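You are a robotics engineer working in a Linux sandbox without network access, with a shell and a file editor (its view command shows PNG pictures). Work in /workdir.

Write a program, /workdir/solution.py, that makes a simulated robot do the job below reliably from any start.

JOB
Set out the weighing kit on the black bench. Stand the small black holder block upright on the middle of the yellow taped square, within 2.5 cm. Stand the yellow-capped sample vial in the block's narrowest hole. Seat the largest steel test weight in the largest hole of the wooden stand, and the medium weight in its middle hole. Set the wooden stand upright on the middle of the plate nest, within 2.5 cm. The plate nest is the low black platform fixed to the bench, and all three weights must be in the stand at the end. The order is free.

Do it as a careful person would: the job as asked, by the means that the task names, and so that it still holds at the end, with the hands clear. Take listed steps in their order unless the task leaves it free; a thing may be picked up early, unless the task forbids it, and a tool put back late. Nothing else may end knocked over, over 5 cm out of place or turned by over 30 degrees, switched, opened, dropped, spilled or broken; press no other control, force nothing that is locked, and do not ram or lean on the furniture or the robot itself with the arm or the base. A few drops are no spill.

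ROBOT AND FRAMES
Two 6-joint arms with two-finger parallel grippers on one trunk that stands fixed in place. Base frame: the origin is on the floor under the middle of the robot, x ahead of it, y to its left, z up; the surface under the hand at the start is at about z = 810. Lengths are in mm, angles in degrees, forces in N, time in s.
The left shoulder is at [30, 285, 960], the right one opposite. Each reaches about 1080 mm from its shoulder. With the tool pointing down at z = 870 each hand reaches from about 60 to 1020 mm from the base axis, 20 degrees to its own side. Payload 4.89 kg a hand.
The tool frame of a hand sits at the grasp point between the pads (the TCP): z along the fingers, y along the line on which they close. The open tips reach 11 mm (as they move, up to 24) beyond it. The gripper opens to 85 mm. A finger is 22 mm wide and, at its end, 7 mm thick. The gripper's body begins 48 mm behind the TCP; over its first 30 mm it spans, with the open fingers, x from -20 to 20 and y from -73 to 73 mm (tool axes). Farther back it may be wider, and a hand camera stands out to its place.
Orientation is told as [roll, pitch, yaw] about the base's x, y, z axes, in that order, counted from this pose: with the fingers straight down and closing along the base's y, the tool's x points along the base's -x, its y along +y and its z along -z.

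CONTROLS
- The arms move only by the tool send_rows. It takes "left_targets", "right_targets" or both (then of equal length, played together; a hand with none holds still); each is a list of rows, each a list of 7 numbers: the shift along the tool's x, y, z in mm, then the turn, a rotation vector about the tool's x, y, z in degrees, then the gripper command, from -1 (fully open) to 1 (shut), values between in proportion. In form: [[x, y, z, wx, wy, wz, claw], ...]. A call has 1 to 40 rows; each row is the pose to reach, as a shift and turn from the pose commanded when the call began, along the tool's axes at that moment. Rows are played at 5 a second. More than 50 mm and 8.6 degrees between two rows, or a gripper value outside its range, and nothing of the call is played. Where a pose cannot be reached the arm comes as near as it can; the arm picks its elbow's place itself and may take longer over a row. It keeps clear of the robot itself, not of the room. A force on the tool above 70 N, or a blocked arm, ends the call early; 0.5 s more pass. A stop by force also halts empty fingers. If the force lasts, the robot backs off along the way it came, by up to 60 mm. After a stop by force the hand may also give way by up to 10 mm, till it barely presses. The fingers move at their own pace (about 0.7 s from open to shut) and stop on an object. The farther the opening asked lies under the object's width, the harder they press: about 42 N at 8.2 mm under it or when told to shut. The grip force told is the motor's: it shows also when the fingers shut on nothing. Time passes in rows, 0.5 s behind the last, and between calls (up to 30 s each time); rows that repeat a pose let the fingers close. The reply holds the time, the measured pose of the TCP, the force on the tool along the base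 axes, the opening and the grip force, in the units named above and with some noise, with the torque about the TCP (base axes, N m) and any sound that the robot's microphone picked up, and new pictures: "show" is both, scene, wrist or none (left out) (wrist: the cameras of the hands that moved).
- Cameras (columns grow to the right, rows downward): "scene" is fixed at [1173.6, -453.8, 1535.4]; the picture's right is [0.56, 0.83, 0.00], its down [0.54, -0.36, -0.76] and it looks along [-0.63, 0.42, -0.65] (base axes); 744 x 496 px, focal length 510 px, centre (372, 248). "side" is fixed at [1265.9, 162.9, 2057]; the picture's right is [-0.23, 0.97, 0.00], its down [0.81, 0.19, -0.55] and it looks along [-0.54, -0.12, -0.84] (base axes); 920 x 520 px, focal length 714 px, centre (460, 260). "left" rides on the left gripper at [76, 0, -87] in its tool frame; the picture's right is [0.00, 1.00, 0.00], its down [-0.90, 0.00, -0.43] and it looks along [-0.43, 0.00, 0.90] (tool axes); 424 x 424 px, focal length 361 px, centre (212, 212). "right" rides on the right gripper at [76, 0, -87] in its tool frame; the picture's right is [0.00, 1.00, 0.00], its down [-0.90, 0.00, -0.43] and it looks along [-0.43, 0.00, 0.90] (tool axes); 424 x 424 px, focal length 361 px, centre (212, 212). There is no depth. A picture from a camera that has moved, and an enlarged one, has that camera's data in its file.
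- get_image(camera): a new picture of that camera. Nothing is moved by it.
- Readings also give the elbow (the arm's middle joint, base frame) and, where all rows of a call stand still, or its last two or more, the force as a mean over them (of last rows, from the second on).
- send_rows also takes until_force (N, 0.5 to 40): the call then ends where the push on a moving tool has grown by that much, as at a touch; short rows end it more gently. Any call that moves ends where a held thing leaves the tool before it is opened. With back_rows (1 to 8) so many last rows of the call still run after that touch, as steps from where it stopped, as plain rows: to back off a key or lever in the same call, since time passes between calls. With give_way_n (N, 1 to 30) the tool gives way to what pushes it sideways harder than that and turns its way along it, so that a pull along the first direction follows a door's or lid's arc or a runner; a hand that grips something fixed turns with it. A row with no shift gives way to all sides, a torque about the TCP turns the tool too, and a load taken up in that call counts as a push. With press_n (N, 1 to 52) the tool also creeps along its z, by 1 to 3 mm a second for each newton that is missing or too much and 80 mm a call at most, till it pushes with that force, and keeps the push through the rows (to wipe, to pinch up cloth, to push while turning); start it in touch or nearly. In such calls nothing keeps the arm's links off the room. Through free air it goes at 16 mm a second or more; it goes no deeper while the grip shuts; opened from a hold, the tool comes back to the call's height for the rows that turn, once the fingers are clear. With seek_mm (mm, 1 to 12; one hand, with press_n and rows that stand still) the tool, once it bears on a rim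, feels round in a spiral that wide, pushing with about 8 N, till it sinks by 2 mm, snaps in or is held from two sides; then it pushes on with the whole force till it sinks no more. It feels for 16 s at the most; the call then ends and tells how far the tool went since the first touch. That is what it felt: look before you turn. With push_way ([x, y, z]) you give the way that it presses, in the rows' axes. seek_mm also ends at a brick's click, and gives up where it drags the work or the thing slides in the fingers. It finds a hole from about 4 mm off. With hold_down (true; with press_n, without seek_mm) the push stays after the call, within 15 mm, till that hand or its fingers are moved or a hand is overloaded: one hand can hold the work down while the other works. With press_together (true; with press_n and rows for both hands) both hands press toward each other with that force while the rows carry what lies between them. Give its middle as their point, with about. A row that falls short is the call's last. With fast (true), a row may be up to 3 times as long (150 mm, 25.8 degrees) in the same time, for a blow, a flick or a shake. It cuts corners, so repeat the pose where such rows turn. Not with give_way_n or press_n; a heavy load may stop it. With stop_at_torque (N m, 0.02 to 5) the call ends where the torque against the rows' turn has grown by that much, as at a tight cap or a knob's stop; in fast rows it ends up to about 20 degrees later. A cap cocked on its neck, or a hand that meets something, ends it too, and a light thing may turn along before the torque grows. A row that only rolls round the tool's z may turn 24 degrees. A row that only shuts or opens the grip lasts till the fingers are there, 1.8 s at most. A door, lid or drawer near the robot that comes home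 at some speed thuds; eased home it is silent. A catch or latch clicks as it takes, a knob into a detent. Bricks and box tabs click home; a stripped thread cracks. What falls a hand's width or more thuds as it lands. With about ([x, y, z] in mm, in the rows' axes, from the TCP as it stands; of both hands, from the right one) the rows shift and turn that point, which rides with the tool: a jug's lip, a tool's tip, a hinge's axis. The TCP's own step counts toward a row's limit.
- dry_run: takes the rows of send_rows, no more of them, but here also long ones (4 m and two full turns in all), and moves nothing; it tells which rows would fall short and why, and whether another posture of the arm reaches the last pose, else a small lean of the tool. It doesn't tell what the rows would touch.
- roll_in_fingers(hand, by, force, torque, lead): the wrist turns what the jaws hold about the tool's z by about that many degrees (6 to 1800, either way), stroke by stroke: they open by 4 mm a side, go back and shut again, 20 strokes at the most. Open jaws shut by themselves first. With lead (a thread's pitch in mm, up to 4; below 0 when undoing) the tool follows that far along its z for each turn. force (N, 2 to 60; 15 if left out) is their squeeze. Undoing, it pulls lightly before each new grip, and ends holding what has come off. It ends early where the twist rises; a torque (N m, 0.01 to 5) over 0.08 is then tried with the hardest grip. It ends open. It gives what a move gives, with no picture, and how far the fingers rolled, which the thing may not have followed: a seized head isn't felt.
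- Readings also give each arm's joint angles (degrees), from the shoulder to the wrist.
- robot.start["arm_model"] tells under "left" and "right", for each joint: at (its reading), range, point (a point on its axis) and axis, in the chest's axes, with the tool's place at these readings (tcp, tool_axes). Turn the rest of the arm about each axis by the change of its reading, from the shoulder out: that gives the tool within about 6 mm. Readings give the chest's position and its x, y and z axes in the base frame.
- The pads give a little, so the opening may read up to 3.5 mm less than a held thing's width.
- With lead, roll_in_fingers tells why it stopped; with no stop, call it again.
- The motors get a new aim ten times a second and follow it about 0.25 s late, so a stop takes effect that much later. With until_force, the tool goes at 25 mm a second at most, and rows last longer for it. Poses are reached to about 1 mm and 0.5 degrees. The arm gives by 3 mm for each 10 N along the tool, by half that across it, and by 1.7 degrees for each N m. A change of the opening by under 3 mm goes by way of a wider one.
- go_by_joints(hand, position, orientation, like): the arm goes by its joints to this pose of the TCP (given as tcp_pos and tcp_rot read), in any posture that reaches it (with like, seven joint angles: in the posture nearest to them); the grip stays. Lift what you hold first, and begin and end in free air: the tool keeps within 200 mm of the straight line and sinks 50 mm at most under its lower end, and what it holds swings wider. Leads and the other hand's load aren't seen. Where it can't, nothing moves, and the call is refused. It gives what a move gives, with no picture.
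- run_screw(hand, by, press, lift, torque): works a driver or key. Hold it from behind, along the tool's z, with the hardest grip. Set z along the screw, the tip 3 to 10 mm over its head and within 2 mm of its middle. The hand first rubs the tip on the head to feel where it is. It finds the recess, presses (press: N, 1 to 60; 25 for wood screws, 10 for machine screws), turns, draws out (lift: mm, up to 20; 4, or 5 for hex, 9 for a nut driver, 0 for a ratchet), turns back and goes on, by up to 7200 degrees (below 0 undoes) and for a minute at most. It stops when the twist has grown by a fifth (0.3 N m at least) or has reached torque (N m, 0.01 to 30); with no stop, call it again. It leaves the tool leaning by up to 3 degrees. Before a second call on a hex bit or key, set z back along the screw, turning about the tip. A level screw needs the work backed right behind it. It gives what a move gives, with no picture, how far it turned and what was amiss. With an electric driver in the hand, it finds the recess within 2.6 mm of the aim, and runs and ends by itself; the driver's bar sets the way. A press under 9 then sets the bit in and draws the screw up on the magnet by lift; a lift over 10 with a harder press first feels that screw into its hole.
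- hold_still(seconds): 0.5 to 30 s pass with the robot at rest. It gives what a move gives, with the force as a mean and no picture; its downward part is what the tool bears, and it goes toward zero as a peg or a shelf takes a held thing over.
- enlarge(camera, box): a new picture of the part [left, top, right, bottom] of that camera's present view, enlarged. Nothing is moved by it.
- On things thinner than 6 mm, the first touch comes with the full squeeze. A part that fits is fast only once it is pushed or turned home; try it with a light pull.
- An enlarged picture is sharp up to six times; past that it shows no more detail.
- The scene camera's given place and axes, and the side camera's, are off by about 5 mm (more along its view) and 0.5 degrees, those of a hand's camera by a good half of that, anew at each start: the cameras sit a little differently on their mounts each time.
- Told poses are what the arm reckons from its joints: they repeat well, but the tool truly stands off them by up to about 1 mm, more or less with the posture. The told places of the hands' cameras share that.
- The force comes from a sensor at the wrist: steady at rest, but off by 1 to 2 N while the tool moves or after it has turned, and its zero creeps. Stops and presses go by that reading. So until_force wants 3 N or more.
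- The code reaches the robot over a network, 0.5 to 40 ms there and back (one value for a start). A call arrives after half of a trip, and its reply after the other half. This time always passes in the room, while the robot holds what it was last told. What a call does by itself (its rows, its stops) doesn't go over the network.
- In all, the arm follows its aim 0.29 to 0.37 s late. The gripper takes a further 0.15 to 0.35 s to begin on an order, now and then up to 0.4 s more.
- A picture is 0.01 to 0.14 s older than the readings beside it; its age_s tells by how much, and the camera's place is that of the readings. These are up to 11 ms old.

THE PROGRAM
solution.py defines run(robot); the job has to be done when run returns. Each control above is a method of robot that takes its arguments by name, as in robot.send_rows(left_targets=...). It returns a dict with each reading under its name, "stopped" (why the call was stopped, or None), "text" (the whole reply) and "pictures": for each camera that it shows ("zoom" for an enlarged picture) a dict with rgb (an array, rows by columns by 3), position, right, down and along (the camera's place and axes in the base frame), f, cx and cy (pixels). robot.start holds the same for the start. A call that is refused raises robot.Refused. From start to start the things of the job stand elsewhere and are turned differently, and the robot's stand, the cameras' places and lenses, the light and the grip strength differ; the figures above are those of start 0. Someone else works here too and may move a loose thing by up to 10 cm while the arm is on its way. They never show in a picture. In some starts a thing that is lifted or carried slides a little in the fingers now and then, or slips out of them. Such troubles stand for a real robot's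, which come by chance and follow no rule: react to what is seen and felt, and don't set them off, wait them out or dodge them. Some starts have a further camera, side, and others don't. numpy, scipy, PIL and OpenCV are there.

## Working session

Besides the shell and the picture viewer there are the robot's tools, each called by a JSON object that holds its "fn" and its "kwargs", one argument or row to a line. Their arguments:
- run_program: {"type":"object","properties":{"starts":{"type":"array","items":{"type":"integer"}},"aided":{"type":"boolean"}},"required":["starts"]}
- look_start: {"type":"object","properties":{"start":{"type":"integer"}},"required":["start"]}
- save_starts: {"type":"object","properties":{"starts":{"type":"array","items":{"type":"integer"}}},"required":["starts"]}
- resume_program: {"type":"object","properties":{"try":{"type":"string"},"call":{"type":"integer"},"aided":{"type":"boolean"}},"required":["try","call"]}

Start 0 reads:
time_s: 0.0
left_tcp_pos: [531.2, 178.2, 1058.1]
left_tcp_rot: [0.1, 0.0, 0.0]
left_wrist_force: [0.0, 0.0, 0.0]
left_ft_torque: [0.0, 0.0, 0.0]
left_opening: 85.2
left_grasp_force: 0.2
left_joint angles: [12.5, 4.0, 0.0, 98.3, 102.3, 90.1, 12.5]
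left_elbow: [88.0, 407.0, 1384.0]
right_tcp_pos: [527.9, -286.1, 1084.8]
right_tcp_rot: [0.0, -0.1, 0.0]
right_wrist_force: [0.0, 0.0, 0.0]
right_ft_torque: [0.0, 0.0, 0.0]
right_opening: 85.2
right_grasp_force: 0.1
right_joint angles: [0.0, -2.7, 0.0, 101.2, 98.5, 90.0, 0.0]
right_elbow: [40.0, -413.1, 1384.9]
chest position: [-0.0, 0.2, 960.0]
chest axes: [[1.0, 0.0, 0.0], [0.0, 1.0, 0.0], [0.0, 0.0, 1.0]]
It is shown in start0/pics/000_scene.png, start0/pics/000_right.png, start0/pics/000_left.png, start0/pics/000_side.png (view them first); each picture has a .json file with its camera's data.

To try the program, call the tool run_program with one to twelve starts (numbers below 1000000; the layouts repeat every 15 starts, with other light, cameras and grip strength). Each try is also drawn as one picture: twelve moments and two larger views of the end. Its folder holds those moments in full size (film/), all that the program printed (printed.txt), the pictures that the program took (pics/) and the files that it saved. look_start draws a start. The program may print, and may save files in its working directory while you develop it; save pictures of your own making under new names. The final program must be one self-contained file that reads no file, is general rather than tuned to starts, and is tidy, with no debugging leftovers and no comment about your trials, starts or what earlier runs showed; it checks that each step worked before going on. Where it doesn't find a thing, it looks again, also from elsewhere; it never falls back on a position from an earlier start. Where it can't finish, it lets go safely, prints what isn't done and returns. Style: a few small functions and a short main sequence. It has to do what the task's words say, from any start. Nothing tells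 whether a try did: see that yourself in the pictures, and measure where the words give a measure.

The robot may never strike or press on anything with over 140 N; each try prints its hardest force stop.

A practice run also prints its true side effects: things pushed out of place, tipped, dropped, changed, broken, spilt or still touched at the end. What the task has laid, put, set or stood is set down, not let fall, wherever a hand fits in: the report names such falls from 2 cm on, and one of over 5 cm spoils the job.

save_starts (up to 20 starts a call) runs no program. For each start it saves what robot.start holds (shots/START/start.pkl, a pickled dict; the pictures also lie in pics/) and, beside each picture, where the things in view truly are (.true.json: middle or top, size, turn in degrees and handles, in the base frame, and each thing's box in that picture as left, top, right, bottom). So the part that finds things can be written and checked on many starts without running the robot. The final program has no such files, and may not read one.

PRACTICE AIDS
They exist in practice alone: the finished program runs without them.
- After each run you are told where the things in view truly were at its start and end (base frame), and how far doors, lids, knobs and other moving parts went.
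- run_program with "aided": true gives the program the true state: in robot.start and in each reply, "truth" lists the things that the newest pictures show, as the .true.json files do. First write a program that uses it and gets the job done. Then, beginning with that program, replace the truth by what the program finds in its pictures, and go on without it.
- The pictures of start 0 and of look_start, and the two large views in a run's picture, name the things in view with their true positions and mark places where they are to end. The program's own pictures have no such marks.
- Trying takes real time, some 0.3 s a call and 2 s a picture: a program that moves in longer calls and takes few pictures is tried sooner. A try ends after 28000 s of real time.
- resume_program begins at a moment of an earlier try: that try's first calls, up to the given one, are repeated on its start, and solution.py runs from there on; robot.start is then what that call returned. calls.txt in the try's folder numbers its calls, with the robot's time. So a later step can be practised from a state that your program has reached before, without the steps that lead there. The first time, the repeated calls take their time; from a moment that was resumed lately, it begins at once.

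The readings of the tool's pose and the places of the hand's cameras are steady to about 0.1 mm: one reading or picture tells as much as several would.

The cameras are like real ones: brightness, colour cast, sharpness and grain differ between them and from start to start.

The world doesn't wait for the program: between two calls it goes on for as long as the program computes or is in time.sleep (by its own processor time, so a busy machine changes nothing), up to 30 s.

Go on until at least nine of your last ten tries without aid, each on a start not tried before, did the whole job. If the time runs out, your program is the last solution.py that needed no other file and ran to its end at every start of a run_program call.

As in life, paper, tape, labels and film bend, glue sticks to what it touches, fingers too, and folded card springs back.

```bash
cd /workdir; ls -laR . | head -50; for f in start0/pics/*.json; do echo $f; cat $f; echo; done; nproc; free -g; python3 -V
```

```text
.:
total 16
drwxr-xr-x  4 agent agent 4096 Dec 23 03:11 .
drwxr-xr-x 22 root  root  4096 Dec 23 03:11 ..
drwxr-xr-x  2 agent agent 4096 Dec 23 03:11 pics
drwxr-xr-x  3 agent agent 4096 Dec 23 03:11 start0

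./pics:
total 8
drwxr-xr-x 2 agent agent 4096 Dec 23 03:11 .
drwxr-xr-x 4 agent agent 4096 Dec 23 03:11 ..

./start0:
total 12
drwxr-xr-x 3 agent agent 4096 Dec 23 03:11 .
drwxr-xr-x 4 agent agent 4096 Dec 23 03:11 ..
drwxr-xr-x 2 agent agent 4096 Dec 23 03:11 pics

./start0/pics:
total 1796
drwxr-xr-x 2 agent agent   4096 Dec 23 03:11 .
drwxr-xr-x 3 agent agent   4096 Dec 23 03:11 ..
-rw-r--r-- 1 agent agent    193 Jan  1  1970 000_left.json
-rw-r--r-- 1 agent agent 213614 Jan  1  1970 000_left.png
-rw-r--r-- 1 agent agent    196 Jan  1  1970 000_right.json
-rw-r--r-- 1 agent agent 228471 Jan  1  1970 000_right.png
-rw-r--r-- 1 agent agent    196 Jan  1  1970 000_scene.json
-rw-r--r-- 1 agent agent 578012 Jan  1  1970 000_scene.png
-rw-r--r-- 1 agent agent    196 Jan  1  1970 000_side.json
-rw-r--r-- 1 agent agent 786110 Jan  1  1970 000_side.png
start0/pics/000_left.json
{"position": [455.4, 178.0, 1145.3], "right": [0.0024, 1.0, 0.0016], "down": [0.9025, -0.0029, 0.4306], "along": [0.4306, 0.0004, -0.9025], "f": 360.8, "cx": 212.0, "cy": 212.0, "age_s": 0.031}
start0/pics/000_right.json
{"position": [451.8, -285.2, 1171.0], "right": [0.0022, 1.0, -0.0004], "down": [0.9018, -0.0018, 0.4323], "along": [0.4323, -0.0013, -0.9018], "f": 360.8, "cx": 212.0, "cy": 212.0, "age_s": 0.019}
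start0/pics/000_scene.json
{"position": [1173.6, -453.8, 1535.4], "right": [0.5558, 0.8313, 0.0], "down": [0.5401, -0.3611, -0.7602], "along": [-0.632, 0.4225, -0.6496], "f": 509.9, "cx": 372.0, "cy": 248.0, "age_s": 0.035}
start0/pics/000_side.json
{"position": [1265.9, 162.9, 2057.0], "right": [-0.2267, 0.974, 0.0], "down": [0.8137, 0.1894, -0.5495], "along": [-0.5352, -0.1245, -0.8355], "f": 714.3, "cx": 460.0, "cy": 260.0, "age_s": 0.034}
2
               total        used        free      shared  buff/cache   available
Mem:               3           0           3           0           0           3
Swap:              0           0           0
Python 3.13.15
```

View /workdir/start0/pics/000_scene.png

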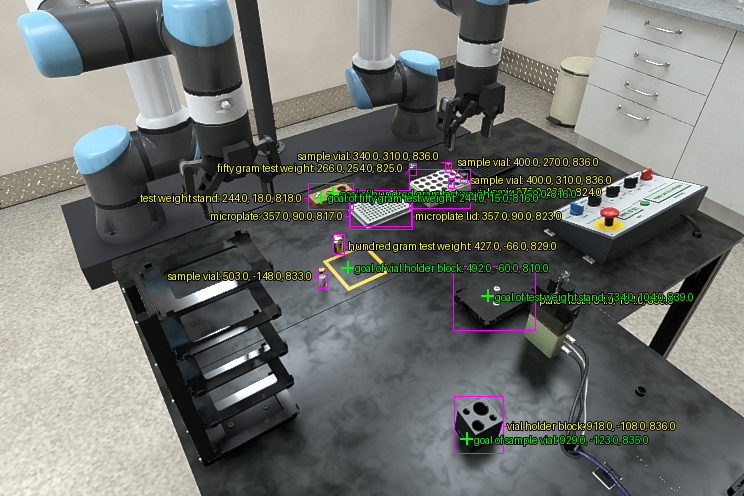

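View /workdir/start0/pics/000_right.png

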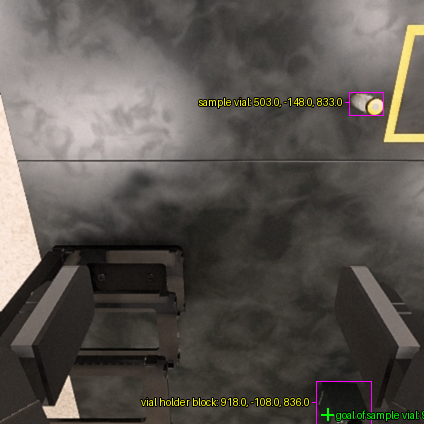

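View /workdir/start0/pics/000_left.png

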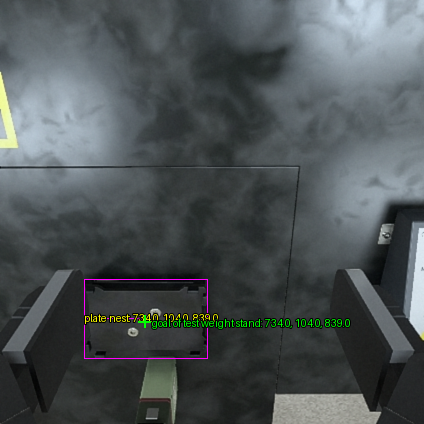

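View /workdir/start0/pics/000_side.png

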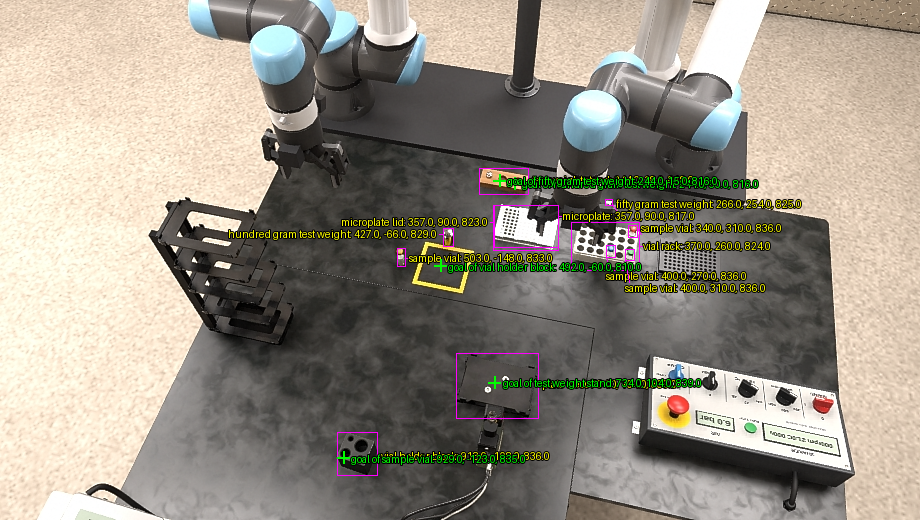

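{"fn": "save_starts", "kwargs": {
  "starts": [0,1,2,3,4,5,6,7,8,9,10,11,12,13,14,15,16,17,18,19]
}}

```text
shots/0: start.pkl, pics/000_scene.true.json, pics/000_right.true.json, pics/000_left.true.json, pics/000_side.true.json
shots/1: start.pkl, pics/000_scene.true.json, pics/000_right.true.json, pics/000_left.true.json, pics/000_side.true.json
shots/2: start.pkl, pics/000_scene.true.json, pics/000_right.true.json, pics/000_left.true.json, pics/000_side.true.json
shots/3: start.pkl, pics/000_scene.true.json, pics/000_right.true.json, pics/000_left.true.json, pics/000_side.true.json
shots/4: start.pkl, pics/000_scene.true.json, pics/000_right.true.json, pics/000_left.true.json, pics/000_side.true.json
shots/5: start.pkl, pics/000_scene.true.json, pics/000_right.true.json, pics/000_left.true.json, pics/000_side.true.json
shots/6: start.pkl, pics/000_scene.true.json, pics/000_right.true.json, pics/000_left.true.json, pics/000_side.true.json
shots/7: start.pkl, pics/000_scene.true.json, pics/000_right.true.json, pics/000_left.true.json, pics/000_side.true.json
shots/8: start.pkl, pics/000_scene.true.json, pics/000_right.true.json, pics/000_left.true.json, pics/000_side.true.json
shots/9: start.pkl, pics/000_scene.true.json, pics/000_right.true.json, pics/000_left.true.json, pics/000_side.true.json
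shots/10: start.pkl, pics/000_scene.true.json, pics/000_right.true.json, pics/000_left.true.json, pics/000_side.true.json
shots/11: start.pkl, pics/000_scene.true.json, pics/000_right.true.json, pics/000_left.true.json, pics/000_side.true.json
shots/12: start.pkl, pics/000_scene.true.json, pics/000_right.true.json, pics/000_left.true.json, pics/000_side.true.json
shots/13: start.pkl, pics/000_scene.true.json, pics/000_right.true.json, pics/000_left.true.json, pics/000_side.true.json
shots/14: start.pkl, pics/000_scene.true.json, pics/000_right.true.json, pics/000_left.true.json, pics/000_side.true.json
shots/15: start.pkl, pics/000_scene.true.json, pics/000_right.true.json, pics/000_left.true.json, pics/000_side.true.json
shots/16: start.pkl, pics/000_scene.true.json, pics/000_right.true.json, pics/000_left.true.json, pics/000_side.true.json
shots/17: start.pkl, pics/000_scene.true.json, pics/000_right.true.json, pics/000_left.true.json, pics/000_side.true.json
shots/18: start.pkl, pics/000_scene.true.json, pics/000_right.true.json, pics/000_left.true.json, pics/000_side.true.json
shots/19: start.pkl, pics/000_scene.true.json, pics/000_right.true.json, pics/000_left.true.json, pics/000_side.true.json
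```

```bash
cd /workdir; ls -R shots/0; cat shots/0/pics/000_scene.true.json; echo; cat shots/0/pics/000_side.true.json; python3 -c "
import pickle
d=pickle.load(open('shots/0/start.pkl','rb'))
for k,v in d.items():
    if k=='pictures':
        for c,p in v.items(): print(c,{a:(b if a!='rgb' else b.shape) for a,b in p.items()})
    else: print(k,v)
"; pip list 2>/dev/null
```

```text
shots/0:
pics
start.pkl

shots/0/pics:
000_left.json
000_left.png
000_left.true.json
000_right.json
000_right.png
000_right.true.json
000_scene.json
000_scene.png
000_scene.true.json
000_side.json
000_side.png
000_side.true.json
{"time_s": 0.0, "things": [{"name": "vial holder block", "centre": [918.0, -108.0, 836.0], "size": [46.0, 51.0, 53.0], "yaw": 175.0, "tilt": 0, "foot_top_z": [810.0, 863.0], "box": [454, 396, 503, 453]}, {"name": "yellow taped square", "top": [492.0, -60.0, 810.0], "size": [90.0, 90.0], "yaw": -90.0}, {"name": "sample vial", "centre": [503.0, -148.0, 833.0], "size": [15.0, 15.0, 46.0], "yaw": -125.0, "tilt": 0, "foot_top_z": [810.0, 856.0], "box": [318, 267, 327, 288]}, {"name": "holder block narrow hole", "top": [929.0, -123.0, 835.0], "size": [16.0, 16.0], "yaw": 175.0}, {"name": "hundred gram test weight", "centre": [427.0, -66.0, 829.0], "size": [22.0, 22.0, 39.0], "yaw": 64.0, "tilt": 0, "foot_top_z": [810.0, 849.0], "box": [333, 234, 344, 254]}, {"name": "100 gram hole of the stand", "top": [244.0, 50.0, 816.0], "size": [24.0, 24.0], "yaw": -90.0}, {"name": "fifty gram test weight", "centre": [266.0, 254.0, 825.0], "size": [18.0, 18.0, 30.0], "yaw": -52.0, "tilt": 0, "foot_top_z": [810.0, 840.0], "box": [409, 163, 416, 175]}, {"name": "50 gram hole of the stand", "top": [244.0, 15.0, 816.0], "size": [20.0, 20.0], "yaw": -90.0}, {"name": "test weight stand",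 "centre": [244.0, 18.0, 818.0], "size": [104.0, 42.0, 16.0], "yaw": -90.0, "tilt": 0, "foot_top_z": [810.0, 826.0], "box": [308, 183, 353, 209]}, {"name": "plate nest", "top": [734.0, 104.0, 839.0], "size": [129.0, 87.0], "yaw": -90.0, "box": [453, 266, 535, 330]}, {"name": "sample vial", "centre": [400.0, 270.0, 836.0], "size": [15.0, 15.0, 46.0], "yaw": -71.0, "tilt": 0, "foot_top_z": [813.0, 859.0], "box": [448, 178, 454, 188]}, {"name": "sample vial", "centre": [400.0, 310.0, 836.0], "size": [15.0, 15.0, 46.0], "yaw": -102.0, "tilt": 0, "foot_top_z": [813.0, 859.0], "box": [460, 173, 467, 183]}, {"name": "vial rack", "centre": [370.0, 260.0, 824.0], "size": [128.0, 86.0, 28.0], "yaw": -90.0, "tilt": 0, "foot_top_z": [810.0, 838.0], "box": [409, 169, 470, 208]}, {"name": "microplate lid", "centre": [357.0, 90.0, 823.0], "size": [128.0, 85.0, 5.0], "yaw": -90.0, "tilt": 0, "foot_top_z": [820.0, 826.0], "box": [350, 190, 411, 226]}, {"name": "microplate", "centre": [357.0, 90.0, 817.0], "size": [128.0, 85.0, 14.0], "yaw": -90.0, "tilt": 0, "foot_top_z": [810.0, 824.0], "box": [349, 190, 412, 229]}, {"name": "sample vial", "centre": [340.0, 310.0, 836.0], "size": [15.0, 15.0, 46.0], "yaw": -104.0, "tilt": 0, "foot_top_z": [813.0, 859.0], "box": [445, 162, 451, 172]}]}
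{"time_s": 0.0, "things": [{"name": "vial holder block", "centre": [918.0, -108.0, 836.0], "size": [46.0, 51.0, 53.0], "yaw": 175.0, "tilt": 0, "foot_top_z": [810.0, 863.0], "box": [337, 432, 377, 475]}, {"name": "yellow taped square", "top": [492.0, -60.0, 810.0], "size": [90.0, 90.0], "yaw": -90.0}, {"name": "sample vial", "centre": [503.0, -148.0, 833.0], "size": [15.0, 15.0, 46.0], "yaw": -125.0, "tilt": 0, "foot_top_z": [810.0, 856.0], "box": [397, 248, 405, 266]}, {"name": "holder block narrow hole", "top": [929.0, -123.0, 835.0], "size": [16.0, 16.0], "yaw": 175.0}, {"name": "hundred gram test weight", "centre": [427.0, -66.0, 829.0], "size": [22.0, 22.0, 39.0], "yaw": 64.0, "tilt": 0, "foot_top_z": [810.0, 849.0], "box": [443, 228, 453, 246]}, {"name": "100 gram hole of the stand", "top": [244.0, 50.0, 816.0], "size": [24.0, 24.0], "yaw": -90.0}, {"name": "fifty gram test weight", "centre": [266.0, 254.0, 825.0], "size": [18.0, 18.0, 30.0], "yaw": -52.0, "tilt": 0, "foot_top_z": [810.0, 840.0], "box": [605, 199, 612, 205]}, {"name": "50 gram hole of the stand", "top": [244.0, 15.0, 816.0], "size": [20.0, 20.0], "yaw": -90.0}, {"name": "test weight stand", "centre": [244.0, 18.0, 818.0], "size": [104.0, 42.0, 16.0], "yaw": -90.0, "tilt": 0, "foot_top_z": [810.0, 826.0], "box": [479, 168, 528, 194]}, {"name": "plate nest", "top": [734.0, 104.0, 839.0], "size": [129.0, 87.0], "yaw": -90.0, "box": [456, 353, 538, 418]}, {"name": "sample vial", "centre": [400.0, 270.0, 836.0], "size": [15.0, 15.0, 46.0], "yaw": -71.0, "tilt": 0, "foot_top_z": [813.0, 859.0], "box": [606, 245, 615, 257]}, {"name": "sample vial", "centre": [400.0, 310.0, 836.0], "size": [15.0, 15.0, 46.0], "yaw": -102.0, "tilt": 0, "foot_top_z": [813.0, 859.0], "box": [625, 249, 634, 260]}, {"name": "vial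 rack", "centre": [370.0, 260.0, 824.0], "size": [128.0, 86.0, 28.0], "yaw": -90.0, "tilt": 0, "foot_top_z": [810.0, 838.0], "box": [571, 222, 639, 270]}, {"name": "microplate lid", "centre": [357.0, 90.0, 823.0], "size": [128.0, 85.0, 5.0], "yaw": -90.0, "tilt": 0, "foot_top_z": [820.0, 826.0], "box": [494, 205, 558, 247]}, {"name": "microplate", "centre": [357.0, 90.0, 817.0], "size": [128.0, 85.0, 14.0], "yaw": -90.0, "tilt": 0, "foot_top_z": [810.0, 824.0], "box": [493, 205, 558, 250]}, {"name": "sample vial", "centre": [340.0, 310.0, 836.0], "size": [15.0, 15.0, 46.0], "yaw": -104.0, "tilt": 0, "foot_top_z": [813.0, 859.0], "box": [628, 225, 637, 237]}]}stopped None
text time_s: 0.0
left_tcp_pos: [531.2, 178.2, 1058.1]
left_tcp_rot: [0.1, 0.0, 0.0]
left_wrist_force: [0.0, 0.0, 0.0]
left_ft_torque: [0.0, 0.0, 0.0]
left_opening: 85.2
left_grasp_force: 0.2
left_joint angles: [12.5, 4.0, 0.0, 98.3, 102.3, 90.1, 12.5]
left_elbow: [88.0, 407.0, 1384.0]
right_tcp_pos: [527.9, -286.1, 1084.8]
right_tcp_rot: [0.0, -0.1, 0.0]
right_wrist_force: [0.0, 0.0, 0.0]
right_ft_torque: [0.0, 0.0, 0.0]
right_opening: 85.2
right_grasp_force: 0.1
right_joint angles: [0.0, -2.7, 0.0, 101.2, 98.5, 90.0, 0.0]
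right_elbow: [40.0, -413.1, 1384.9]
chest position: [-0.0, 0.2, 960.0]
chest axes: [[1.0, 0.0, 0.0], [0.0, 1.0, 0.0], [0.0, 0.0, 1.0]]
time_s 0.0
left_tcp_pos [531.2, 178.2, 1058.1]
left_tcp_rot [0.1, 0.0, 0.0]
left_wrist_force [0.0, 0.0, 0.0]
left_ft_torque [0.0, 0.0, 0.0]
left_opening 85.2
left_grasp_force 0.2
left_joint angles [12.5, 4.0, 0.0, 98.3, 102.3, 90.1, 12.5]
left_elbow [88.0, 407.0, 1384.0]
right_tcp_pos [527.9, -286.1, 1084.8]
right_tcp_rot [0.0, -0.1, 0.0]
right_wrist_force [0.0, 0.0, 0.0]
right_ft_torque [0.0, 0.0, 0.0]
right_opening 85.2
right_grasp_force 0.1
right_joint angles [0.0, -2.7, 0.0, 101.2, 98.5, 90.0, 0.0]
right_elbow [40.0, -413.1, 1384.9]
chest position [-0.0, 0.2, 960.0]
chest axes [[1.0, 0.0, 0.0], [0.0, 1.0, 0.0], [0.0, 0.0, 1.0]]
scene {'position': array([1173.6, -453.8, 1535.4]), 'right': array([0.5558, 0.8313, 0.    ]), 'down': array([ 0.5401, -0.3611, -0.7602]), 'along': array([-0.632 ,  0.4225, -0.6496]), 'f': 509.9, 'cx': 372.0, 'cy': 248.0, 'age_s': 0.035, 'rgb': (496, 744, 3)}
right {'position': array([ 451.8, -285.2, 1171. ]), 'right': array([ 2.2e-03,  1.0e+00, -4.0e-04]), 'down': array([ 0.9018, -0.0018,  0.4323]), 'along': array([ 0.4323, -0.0013, -0.9018]), 'f': 360.8, 'cx': 212.0, 'cy': 212.0, 'age_s': 0.019, 'rgb': (424, 424, 3)}
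left {'position': array([ 455.4,  178. , 1145.3]), 'right': array([0.0024, 1.    , 0.0016]), 'down': array([ 0.9025, -0.0029,  0.4306]), 'along': array([ 4.306e-01,  4.000e-04, -9.025e-01]), 'f': 360.8, 'cx': 212.0, 'cy': 212.0, 'age_s': 0.031, 'rgb': (424, 424, 3)}
side {'position': array([1265.9,  162.9, 2057. ]), 'right': array([-0.2267,  0.974 ,  0.    ]), 'down': array([ 0.8137,  0.1894, -0.5495]), 'along': array([-0.5352, -0.1245, -0.8355]), 'f': 714.3, 'cx': 460.0, 'cy': 260.0, 'age_s': 0.034, 'rgb': (520, 920, 3)}
arm_model {'left': {'at': [12.53, 4.04, 0.0, 98.28, 102.25, 90.09, 12.49], 'range': [[-170.0, 170.0], [-95.0, 112.0], [0.0, 0.0], [2.0, 164.0], [-66.0, 273.0], [-170.0, 170.0], [-175.0, 175.0]], 'point': [[60.0, 420.0, 0.0], [30.1, 285.3, 0.0], [30.1, 285.3, 0.0], [87.7, 406.7, 423.9], [461.6, 323.6, 340.3], [434.0, 199.6, 340.3], [531.6, 178.1, 240.2]], 'axis': [[0.0, 0.0, -1.0], [0.2169, 0.9762, 0.0], [0.0, 0.0, 0.0], [0.2169, 0.9762, 0.0], [-0.2169, -0.9762, 0.0], [0.9762, -0.2169, -0.0011], [0.0008, -0.0017, 1.0]], 'slides': [False, False, False, False, False, False, False], 'tcp': [531.4, 178.3, 98.2], 'tool_axes': [[-1.0, 0.0007, 0.0008], [0.0007, 1.0, 0.0017], [-0.0008, 0.0017, -1.0]]}, 'right': {'at': [0.0, -2.71, 0.0, 101.19, 98.53, 90.03, 0.02], 'range': [[-170.0, 170.0], [-95.0, 112.0], [0.0, 0.0], [2.0, 164.0], [-66.0, 273.0], [-170.0, 170.0], [-175.0, 175.0]], 'point': [[60.0, -420.0, 0.0], [60.0, -282.0, 0.0], [60.0, -282.0, 0.0], [39.9, -413.0, 424.5], [427.6, -413.0, 366.7], [427.6, -286.0, 366.7], [527.7, -286.0, 266.8]], 'axis': [[0.0, 0.0, 1.0], [0.0, 1.0, 0.0], [0.0, 0.0, 0.0], [0.0, 1.0, 0.0], [0.0, -1.0, 0.0], [-1.0, 0.0, -0.0009], [0.0009, -0.0005, -1.0]], 'slides': [False, False, False, False, False, False, False], 'tcp': [527.8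, -286.1, 124.8], 'tool_axes': [[-1.0, 0.0003, -0.0009], [0.0003, 1.0, -0.0005], [0.0009, -0.0005, -1.0]]}}
```

```bash
cd /workdir; mkdir -p dev; cat > dev/truth.py <<'E'
import json,glob,pickle
def truth(s):
    T={}
    for f in glob.glob(f'/workdir/shots/{s}/pics/*.true.json'):
        for t in json.load(open(f))['things']:
            T[(t['name'],tuple(t.get('centre',t.get('top'))))]=t
    return T
if __name__=='__main__':
  for s in range(20):
    d=pickle.load(open(f'/workdir/shots/{s}/start.pkl','rb'))
    print('==',s,list(d['pictures']),d['left_tcp_pos'],d['right_tcp_pos'],d['chest position'],d['pictures']['scene']['position'],d['pictures']['scene']['f'],d['pictures']['left']['f'])
    for k,t in sorted(truth(s).items()):
        print('  ',k[0],k[1],t['size'],t['yaw'],t.get('tilt',''))
E
python3 dev/truth.py | head -330 | sed 's/\.0\b//g'
```

```text
== 0 ['scene', 'right', 'left', 'side'] [531.2, 178.2, 1058.1] [527.9, -286.1, 1084.8] [-0, 0.2, 960] [1173.6 -453.8 1535.4] 509.9 360.8
   100 gram hole of the stand (244, 50, 816) [24, 24] -90 
   50 gram hole of the stand (244, 15, 816) [20, 20] -90 
   fifty gram test weight (266, 254, 825) [18, 18, 30] -52 0
   holder block narrow hole (929, -123, 835) [16, 16] 175 
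   hundred gram test weight (427, -66, 829) [22, 22, 39] 64 0
   microplate (357, 90, 817) [128, 85, 14] -90 0
   microplate lid (357, 90, 823) [128, 85, 5] -90 0
   plate nest (734, 104, 839) [129, 87] -90 
   sample vial (340, 310, 836) [15, 15, 46] -104 0
   sample vial (400, 270, 836) [15, 15, 46] -71 0
   sample vial (400, 310, 836) [15, 15, 46] -102 0
   sample vial (503, -148, 833) [15, 15, 46] -125 0
   test weight stand (244, 18, 818) [104, 42, 16] -90 0
   vial holder block (918, -108, 836) [46, 51, 53] 175 0
   vial rack (370, 260, 824) [128, 86, 28] -90 0
   yellow taped square (492, -60, 810) [90, 90] -90 
== 1 ['scene', 'right', 'left', 'side'] [599, 263.2, 1048.5] [532.4, -298, 1084.4] [-0.2, 0, 959.9] [1181.2   -9.  1566.5] 493.1 360.8
   100 gram hole of the stand (272, 24, 816) [24, 24] -90 
   50 gram hole of the stand (272, -11, 816) [20, 20] -90 Traceback (most recent call last):
  File "/workdir/dev/truth.py", line 13, in <module>
    print('  ',k[0],k[1],t['size'],t['yaw'],t.get('tilt',''))
                         ~^^^^^^^^
KeyError: 'size'
```

```bash
cd /workdir; python3 -c "
import pickle,numpy as np
from PIL import Image
for k in range(3):
    ims=[pickle.load(open(f'shots/{s}/start.pkl','rb'))['pictures']['scene']['rgb'] for s in range(k*6,k*6+6)]
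    Image.fromarray(np.vstack([np.hstack(ims[i:i+2]) for i in (0,2,4)])).save(f'dev/m{k}.png')
"
```

```text
(no output)
```

```bash
cd /workdir; sed -i "s/t\['size'\],t\['yaw'\]/t.get('size'),t.get('yaw')/" dev/truth.py; python3 dev/truth.py | sed 's/\.0\b//g' | grep -v 'lid\|gram hole' | awk '/== 16/{exit}1'; python3 dev/truth.py | sed 's/\.0\b//g' | grep == | tail -4
```

```text
== 0 ['scene', 'right', 'left', 'side'] [531.2, 178.2, 1058.1] [527.9, -286.1, 1084.8] [-0, 0.2, 960] [1173.6 -453.8 1535.4] 509.9 360.8
   fifty gram test weight (266, 254, 825) [18, 18, 30] -52 0
   holder block narrow hole (929, -123, 835) [16, 16] 175 
   hundred gram test weight (427, -66, 829) [22, 22, 39] 64 0
   microplate (357, 90, 817) [128, 85, 14] -90 0
   plate nest (734, 104, 839) [129, 87] -90 
   sample vial (340, 310, 836) [15, 15, 46] -104 0
   sample vial (400, 270, 836) [15, 15, 46] -71 0
   sample vial (400, 310, 836) [15, 15, 46] -102 0
   sample vial (503, -148, 833) [15, 15, 46] -125 0
   test weight stand (244, 18, 818) [104, 42, 16] -90 0
   vial holder block (918, -108, 836) [46, 51, 53] 175 0
   vial rack (370, 260, 824) [128, 86, 28] -90 0
   yellow taped square (492, -60, 810) [90, 90] -90 
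== 1 ['scene', 'right', 'left', 'side'] [599, 263.2, 1048.5] [532.4, -298, 1084.4] [-0.2, 0, 959.9] [1181.2   -9.  1566.5] 493.1 360.8
   clamp valve (655, 468, 862) None None 
   fifty gram test weight (351, 152, 825) [18, 18, 30] 88 0
   front clamp jaw (830, 163, 925) None None 
   holder block narrow hole (846, -149, 835) [16, 16] 40 
   hundred gram test weight (425, -70, 829) [22, 22, 39] -21 0
   plate nest (734, 154, 839) [129, 87] -90 
   sample vial (475, 331, 836) [15, 15, 46] -104 0
   sample vial (499, -196, 833) [15, 15, 46] -35 0
   sample vial (535, 291, 836) [15, 15, 46] -71 0
   sample vial (535, 331, 836) [15, 15, 46] -102 0
   test weight stand (272, -8, 818) [104, 42, 16] -90 0
   vial holder block (864, -151, 836) [46, 51, 53] 40 0
   vial rack (505, 281, 824) [128, 86, 28] -90 0
   yellow taped square (492, -10, 810) [90, 90] -90 
== 2 ['scene', 'right', 'left', 'side'] [655.3, 410.2, 1055.9] [586, -198.7, 1148.8] [-0, -0, 960] [1232.3   28.7 1556. ] 533.4 360.8
   air pump switch (655, 578, 862) None None 
   clamp valve (655, 518, 862) None None 
   emergency stop (731, 515, 899) None None 
   fifty gram test weight (262, 246, 825) [18, 18, 30] 141 0
   front clamp jaw (830, 213, 925) None None 
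   holder block narrow hole (823, 26, 835) [16, 16] -56 
   hundred gram test weight (429, -1, 829) [22, 22, 39] 160 0
   plate nest (735, 203, 839) [129, 87] -90 
   sample vial (284, -244, 833) [15, 15, 46] 163 0
   sample vial (480, 370, 836) [15, 15, 46] -71 0
   sample vial (480, 410, 836) [15, 15, 46] -102 0
   test weight stand (253, 65, 818) [104, 42, 16] -90 0
   vial holder block (819, 8, 836) [46, 51, 53] -56 0
   yellow taped square (492, 40, 810) [90, 90] -90 
== 3 ['scene', 'right', 'left', 'side'] [605.2, 203, 1094.8] [525.1, -196.5, 1137.1] [-0, 0.1, 960.1] [ 986.7  -80.2 1659.1] 438 360.8
   fifty gram test weight (258, 205, 825) [18, 18, 30] -62 0
   front clamp jaw (830, 213, 925) None None 
   glass vial (851, 213, 962) [15, 15, 45] -60 0
   holder block narrow hole (802, -60, 835) [16, 16] -167 
   hundred gram test weight (317, -164, 829) [22, 22, 39] -162 0
   microplate (408, 190, 817) [128, 85, 14] -90 0
   plate nest (735, 203, 839) [129, 87] -90 
   rear clamp jaw (873, 213, 925) None None 
   sample vial (452, -78, 833) [15, 15, 46] -65 0
   test weight stand (279, -13, 818) [104, 42, 16] -90 0
   vial clamp module (858, 213, 875) [36, 80, 130] -90 0
   vial holder block (787, -50, 836) [46, 51, 53] -167 0
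   yellow taped square (492, 40, 810) [90, 90] -90 
== 4 ['scene', 'right', 'left', 'side'] [643.2, 384, 1099.9] [576.1, -191.4, 1152.4] [-0, 0.1, 960.1] [1326.9  425.  1955.6] 681.4 360.8
   clamp valve (655, 568, 862) None None 
   emergency stop (731, 565, 899) None None 
   fifty gram test weight (228, 175, 825) [18, 18, 30] -32 0
   front clamp jaw (830, 263, 925) None None 
   glass vial (851, 263, 962) [15, 15, 45] -60 0
   holder block narrow hole (944, -133, 835) [16, 16] 139 
   hundred gram test weight (372, -2, 829) [22, 22, 39] -79 0
   plate nest (735, 253, 839) [129, 87] -90 
   rear clamp jaw (873, 263, 925) None None 
   sample vial (448, -286, 833) [15, 15, 46] -127 0
   sample vial (455, 420, 836) [15, 15, 46] -71 0
   test weight stand (314, 85, 818) [104, 42, 16] -90 0
   vial holder block (944, -114, 836) [46, 51, 53] 139 0
   yellow taped square (492, 90, 810) [90, 90] -90 
== 5 ['scene', 'right', 'left', 'side'] [490.7, 395.3, 1055.3] [624.1, -140.4, 1065.9] [0.1, -0.1, 960.1] [1394.3  508.  1942.9] 681.4 360.8
   fifty gram test weight (329, 228, 825) [18, 18, 30] -17 0
   holder block narrow hole (1030, 26, 835) [16, 16] 147 
   hundred gram test weight (497, -20, 829) [22, 22, 39] -157 0
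   microplate (492, 314, 817) [128, 85, 14] -90 0
   plate nest (735, 353, 839) [129, 87] -90 
   sample vial (475, 534, 836) [15, 15, 46] -104 0
   sample vial (498, -83, 833) [15, 15, 46] -51 0
   sample vial (535, 494, 836) [15, 15, 46] -71 0
   sample vial (535, 534, 836) [15, 15, 46] -102 0
   test weight stand (368, 148, 818) [104, 42, 16] -90 0
   vial holder block (1027, 44, 836) [46, 51, 53] 147 0
   vial rack (505, 484, 824) [128, 86, 28] -90 0
   yellow taped square (492, 190, 810) [90, 90] -90 
== 6 ['scene', 'right', 'left', 'side'] [625, 362.3, 1069.9] [538.3, -155.4, 1140.1] [0, -0.2, 960] [1022.8  337.6 1682.1] 489.2 360.8
   clamp valve (655, 518, 862) None None 
   emergency stop (731, 515, 899) None None 
   fifty gram test weight (295, 173, 825) [18, 18, 30] 134 0
   front clamp jaw (830, 213, 925) None None 
   glass vial (851, 213, 962) [15, 15, 45] -60 0
   holder block narrow hole (879, 73, 835) [16, 16] -5 
   hundred gram test weight (363, -173, 829) [22, 22, 39] 95 0
   plate nest (734, 204, 839) [129, 87] -90 
   sample vial (446, -12, 833) [15, 15, 46] 93 0
   sample vial (485, 370, 836) [15, 15, 46] -71 0
   sample vial (485, 410, 836) [15, 15, 46] -102 0
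   test weight stand (318, -14, 818) [104, 42, 16] -90 0
   vial holder block (890, 58, 836) [46, 51, 53] -5 0
   yellow taped square (492, 40, 810) [90, 90] -90 
== 7 ['scene', 'right', 'left', 'side'] [473.7, -25.5, 1130.2] [456.1, -525.6, 1068.8] [0, -0.1, 960] [1217.2 -554.1 1760.4] 390 360.8
   fifty gram test weight (266, -171, 825) [18, 18, 30] -160 0
   holder block narrow hole (1103, -428, 835) [16, 16] -92 
   hundred gram test weight (444, -451, 829) [22, 22, 39] 160 0
   plate nest (734, -147, 839) [129, 87] -90 
   sample vial (388, 60, 836) [15, 15, 46] -104 0
   sample vial (448, 20, 836) [15, 15, 46] -71 0
   sample vial (448, 60, 836) [15, 15, 46] -102 0
   sample vial (608, -535, 833) [15, 15, 46] -121 0
   test weight stand (281, -334, 818) [104, 42, 16] -90 0
   twenty gram test weight (281, -368, 827) [13, 13, 23] -90 0
   vial holder block (1089, -440, 836) [46, 51, 53] -92 0
   vial rack (418, 10, 824) [128, 86, 28] -90 0
   yellow taped square (492, -310, 810) [90, 90] -90 
== 8 ['scene', 'right', 'left', 'side'] [531.2, 178.5, 1080] [485.6, -280.1, 1084.3] [0.1, -0.1, 959.9] [1486.4   16.1 1838.6] 616.1 360.8
   fifty gram test weight (210, 53, 825) [18, 18, 30] -90 0
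   holder block narrow hole (944, -77, 835) [16, 16] 139 
   hundred gram test weight (340, -229, 829) [22, 22, 39] 93 0
   microplate (462, 90, 817) [128, 85, 14] -90 0
   plate nest (735, 103, 839) [129, 87] -90 
   sample vial (426, -86, 833) [15, 15, 46] 88 0
   sample vial (445, 310, 836) [15, 15, 46] -104 0
   sample vial (505, 270, 836) [15, 15, 46] -71 0
   sample vial (505, 310, 836) [15, 15, 46] -102 0
   test weight stand (212, -47, 818) [104, 42, 16] -90 0
   vial holder block (943, -58, 836) [46, 51, 53] 139 0
   vial rack (475, 260, 824) [128, 86, 28] -90 0
   yellow taped square (492, -60, 810) [90, 90] -90 
== 9 ['scene', 'right', 'left', 'side'] [586.8, 192.9, 1047.7] [601.7, -289.9, 1105.6] [0.1, 0, 960.1] [1233.8  298.6 1488.2] 681.4 360.8
   fifty gram test weight (379, 199, 825) [18, 18, 30] -115 0
   front clamp jaw (830, 163, 925) None None 
   glass vial (851, 163, 962) [15, 15, 45] -60 0
   holder block narrow hole (885, -145, 835) [16, 16] 11 
   hundred gram test weight (473, -110, 829) [22, 22, 39] 95 0
   microplate (463, 140, 817) [128, 85, 14] -90 0
   plate nest (735, 153, 839) [129, 87] -90 
   sample vial (506, 320, 836) [15, 15, 46] -71 0
   sample vial (623, -288, 833) [15, 15, 46] -132 0
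   test weight stand (357, -7, 818) [104, 42, 16] -90 0
   vial holder block (900, -156, 836) [46, 51, 53] 11 0
   vial rack (476, 310, 824) [128, 86, 28] -90 0
   yellow taped square (492, -10, 810) [90, 90] -90 
== 10 ['scene', 'right', 'left', 'side'] [669.8, 207.1, 1051.5] [623.7, -254.2, 1064.2] [0.1, 0.2, 960] [1183.7 -142.1 1425.4] 519.1 360.8
   emergency stop (731, 465, 899) None None 
   fifty gram test weight (240, 158, 825) [18, 18, 30] 0 0
   front clamp jaw (830, 163, 925) None None 
   glass vial (851, 163, 962) [15, 15, 45] -60 0
   holder block narrow hole (795, -91, 835) [16, 16] -124 
   hundred gram test weight (329, -183, 829) [22, 22, 39] -166 0
   plate nest (735, 153, 839) [129, 87] -90 
   rear clamp jaw (873, 163, 925) None None 
   sample vial (383, -202, 833) [15, 15, 46] 130 0
   sample vial (464, 320, 836) [15, 15, 46] -71 0
   test weight stand (285, 35, 818) [104, 42, 16] -90 0
   vial clamp module (858, 163, 875) [36, 80, 130] -90 0
   vial holder block (777, -94, 836) [46, 51, 53] -124 0
   yellow taped square (492, -10, 810) [90, 90] -90 
== 11 ['scene', 'right', 'left', 'side'] [540.1, 325.9, 1095.8] [535.1, -164.9, 1047.5] [-0, -0.2, 960.1] [1223.2   49.9 1527.5] 472.6 360.8
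   clamp valve (655, 518, 862) None None 
   fifty gram test weight (272, 196, 825) [18, 18, 30] -172 0
   holder block narrow hole (899, -36, 835) [16, 16] -92 
   hundred gram test weight (468, -36, 829) [22, 22, 39] -4 0
   plate nest (735, 203, 839) [129, 87] -90 
   sample vial (366, 95, 833) [15, 15, 46] 23 0
   sample vial (399, 410, 836) [15, 15, 46] -104 0
   sample vial (459, 370, 836) [15, 15, 46] -71 0
   sample vial (459, 410, 836) [15, 15, 46] -102 0
   test weight stand (251, 72, 818) [104, 42, 16] -90 0
   vial holder block (885, -48, 836) [46, 51, 53] -92 0
   vial rack (429, 360, 824) [128, 86, 28] -90 0
   yellow taped square (492, 40, 810) [90, 90] -90 
== 12 ['scene', 'right', 'left', 'side'] [538, 156.2, 1096.2] [597.1, -488.6, 1054.6] [-0, 0.1, 960.1] [1009.6 -606.4 1607.1] 597.4 360.8
   fifty gram test weight (240, -21, 825) [18, 18, 30] -25 0
   holder block narrow hole (913, -77, 835) [16, 16] -84 
   hundred gram test weight (422, -217, 829) [22, 22, 39] 71 0
   microplate (432, 90, 817) [128, 85, 14] -90 0
   plate nest (735, 103, 839) [129, 87] -90 
   sample vial (217, -226, 833) [15, 15, 46] -24 0
   sample vial (415, 310, 836) [15, 15, 46] -104 0
   sample vial (475, 270, 836) [15, 15, 46] -71 0
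   sample vial (475, 310, 836) [15, 15, 46] -102 0
   test weight stand (228, -102, 818) [104, 42, 16] -90 0
   vial holder block (901, -91, 836) [46, 51, 53] -84 0
   vial rack (445, 260, 824) [128, 86, 28] -90 0
   yellow taped square (492, -60, 810) [90, 90] -90 
== 13 ['scene', 'right', 'left', 'side'] [657, 361.3, 1088] [539.9, -151.9, 1130.1] [-0.1, -0.1, 959.8] [1066.7  179.7 1632. ] 515.5 360.8
   air pump switch (655, 528, 862) None None 
   clamp valve (655, 468, 862) None None 
   emergency stop (731, 465, 899) None None 
   fifty gram test weight (253, 190, 825) [18, 18, 30] 62 0
   front clamp jaw (830, 163, 925) None None 
   glass vial (851, 163, 962) [15, 15, 45] -60 0
   holder block narrow hole (767, -119, 835) [16, 16] 114 
   hundred gram test weight (287, -32, 829) [22, 22, 39] 162 0
   plate nest (734, 154, 839) [129, 87] -90 
   sample vial (482, 360, 836) [15, 15, 46] -102 0
   sample vial (603, -110, 833) [15, 15, 46] -19 0
   test weight stand (226, 55, 818) [104, 42, 16] -90 0
   vial holder block (774, -102, 836) [46, 51, 53] 114 0
   yellow taped square (492, -10, 810) [90, 90] -90 
== 14 ['scene', 'right', 'left', 'side'] [533.4, 172, 1090.8] [547.3, -320.9, 1114.7] [-0, -0, 960.1] [  43.9 -430.5 1804.6] 616.5 360.8
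   fifty gram test weight (227, 155, 825) [18, 18, 30] 125 0
   front clamp jaw (830, 163, 925) None None 
   holder block narrow hole (929, -49, 835) [16, 16] 82 
   hundred gram test weight (370, -180, 829) [22, 22, 39] -163 0
   microplate (372, 140, 817) [128, 85, 14] -90 0
   plate nest (735, 153, 839) [129, 87] -90 
   sample vial (415, 320, 836) [15, 15, 46] -71 0
   sample vial (415, 360, 836) [15, 15, 46] -102 0
   sample vial (584, -301, 833) [15, 15, 46] -152 0
   test weight stand (351, -42, 818) [104, 42, 16] -90 0
   vial holder block (944, -38, 836) [46, 51, 53] 82 0
   vial rack (385, 310, 824) [128, 86, 28] -90 0
   yellow taped square (492, -10, 810) [90, 90] -90 
== 15 ['scene', 'right', 'left', 'side'] [547.5, 274, 1074] [500, -253.7, 1082.3] [-0.1, -0.1, 959.9] [1329.6  -60.1 1469.2] 522.3 360.8
   air pump switch (655, 478, 862) None None 
   clamp valve (655, 418, 862) None None 
   emergency stop (731, 415, 899) None None 
   fifty gram test weight (266, 254, 825) [18, 18, 30] -52 0
   holder block narrow hole (929, -123, 835) [16, 16] 175 
   hundred gram test weight (427, -66, 829) [22, 22, 39] 64 0
   plate nest (735, 103, 839) [129, 87] -90 
   sample vial (400, 270, 836) [15, 15, 46] -71 0
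   sample vial (400, 310, 836) [15, 15, 46] -102 0
   sample vial (503, -148, 833) [15, 15, 46] -126 0
   test weight stand (244, 18, 818) [104, 42, 16] -90 0
   vial holder block (918, -108, 836) [46, 51, 53] 175 0
   vial rack (370, 260, 824) [128, 86, 28] -90 0
   yellow taped square (492, -60, 810) [90, 90] -90 
== 16 ['scene', 'right', 'left', 'side'] [526.5, 193.1, 1079] [540.8, -246.3, 1089.4] [-0.1, 0.1, 959.8] [1100.8  -70.3 1647.5] 453.2 360.8
== 17 ['scene', 'right', 'left', 'side'] [603.4, 289.2, 1135.6] [545.3, -132.2, 1113.7] [-0.1, 0, 960] [1228.8  -64.1 1493. ] 532.9 360.8
== 18 ['scene', 'right', 'left', 'side'] [518.5, 212.9, 1126.4] [513.3, -224.6, 1097.3] [0.1, 0.2, 960] [1004.4 -136.  1642.1] 447.3 360.8
== 19 ['scene', 'right', 'left', 'side'] [617.6, 321.5, 1139.6] [530.9, -177.9, 1100.9] [-0.1, -0, 960] [1109.3  244.5 1700.2] 526.9 360.8
```

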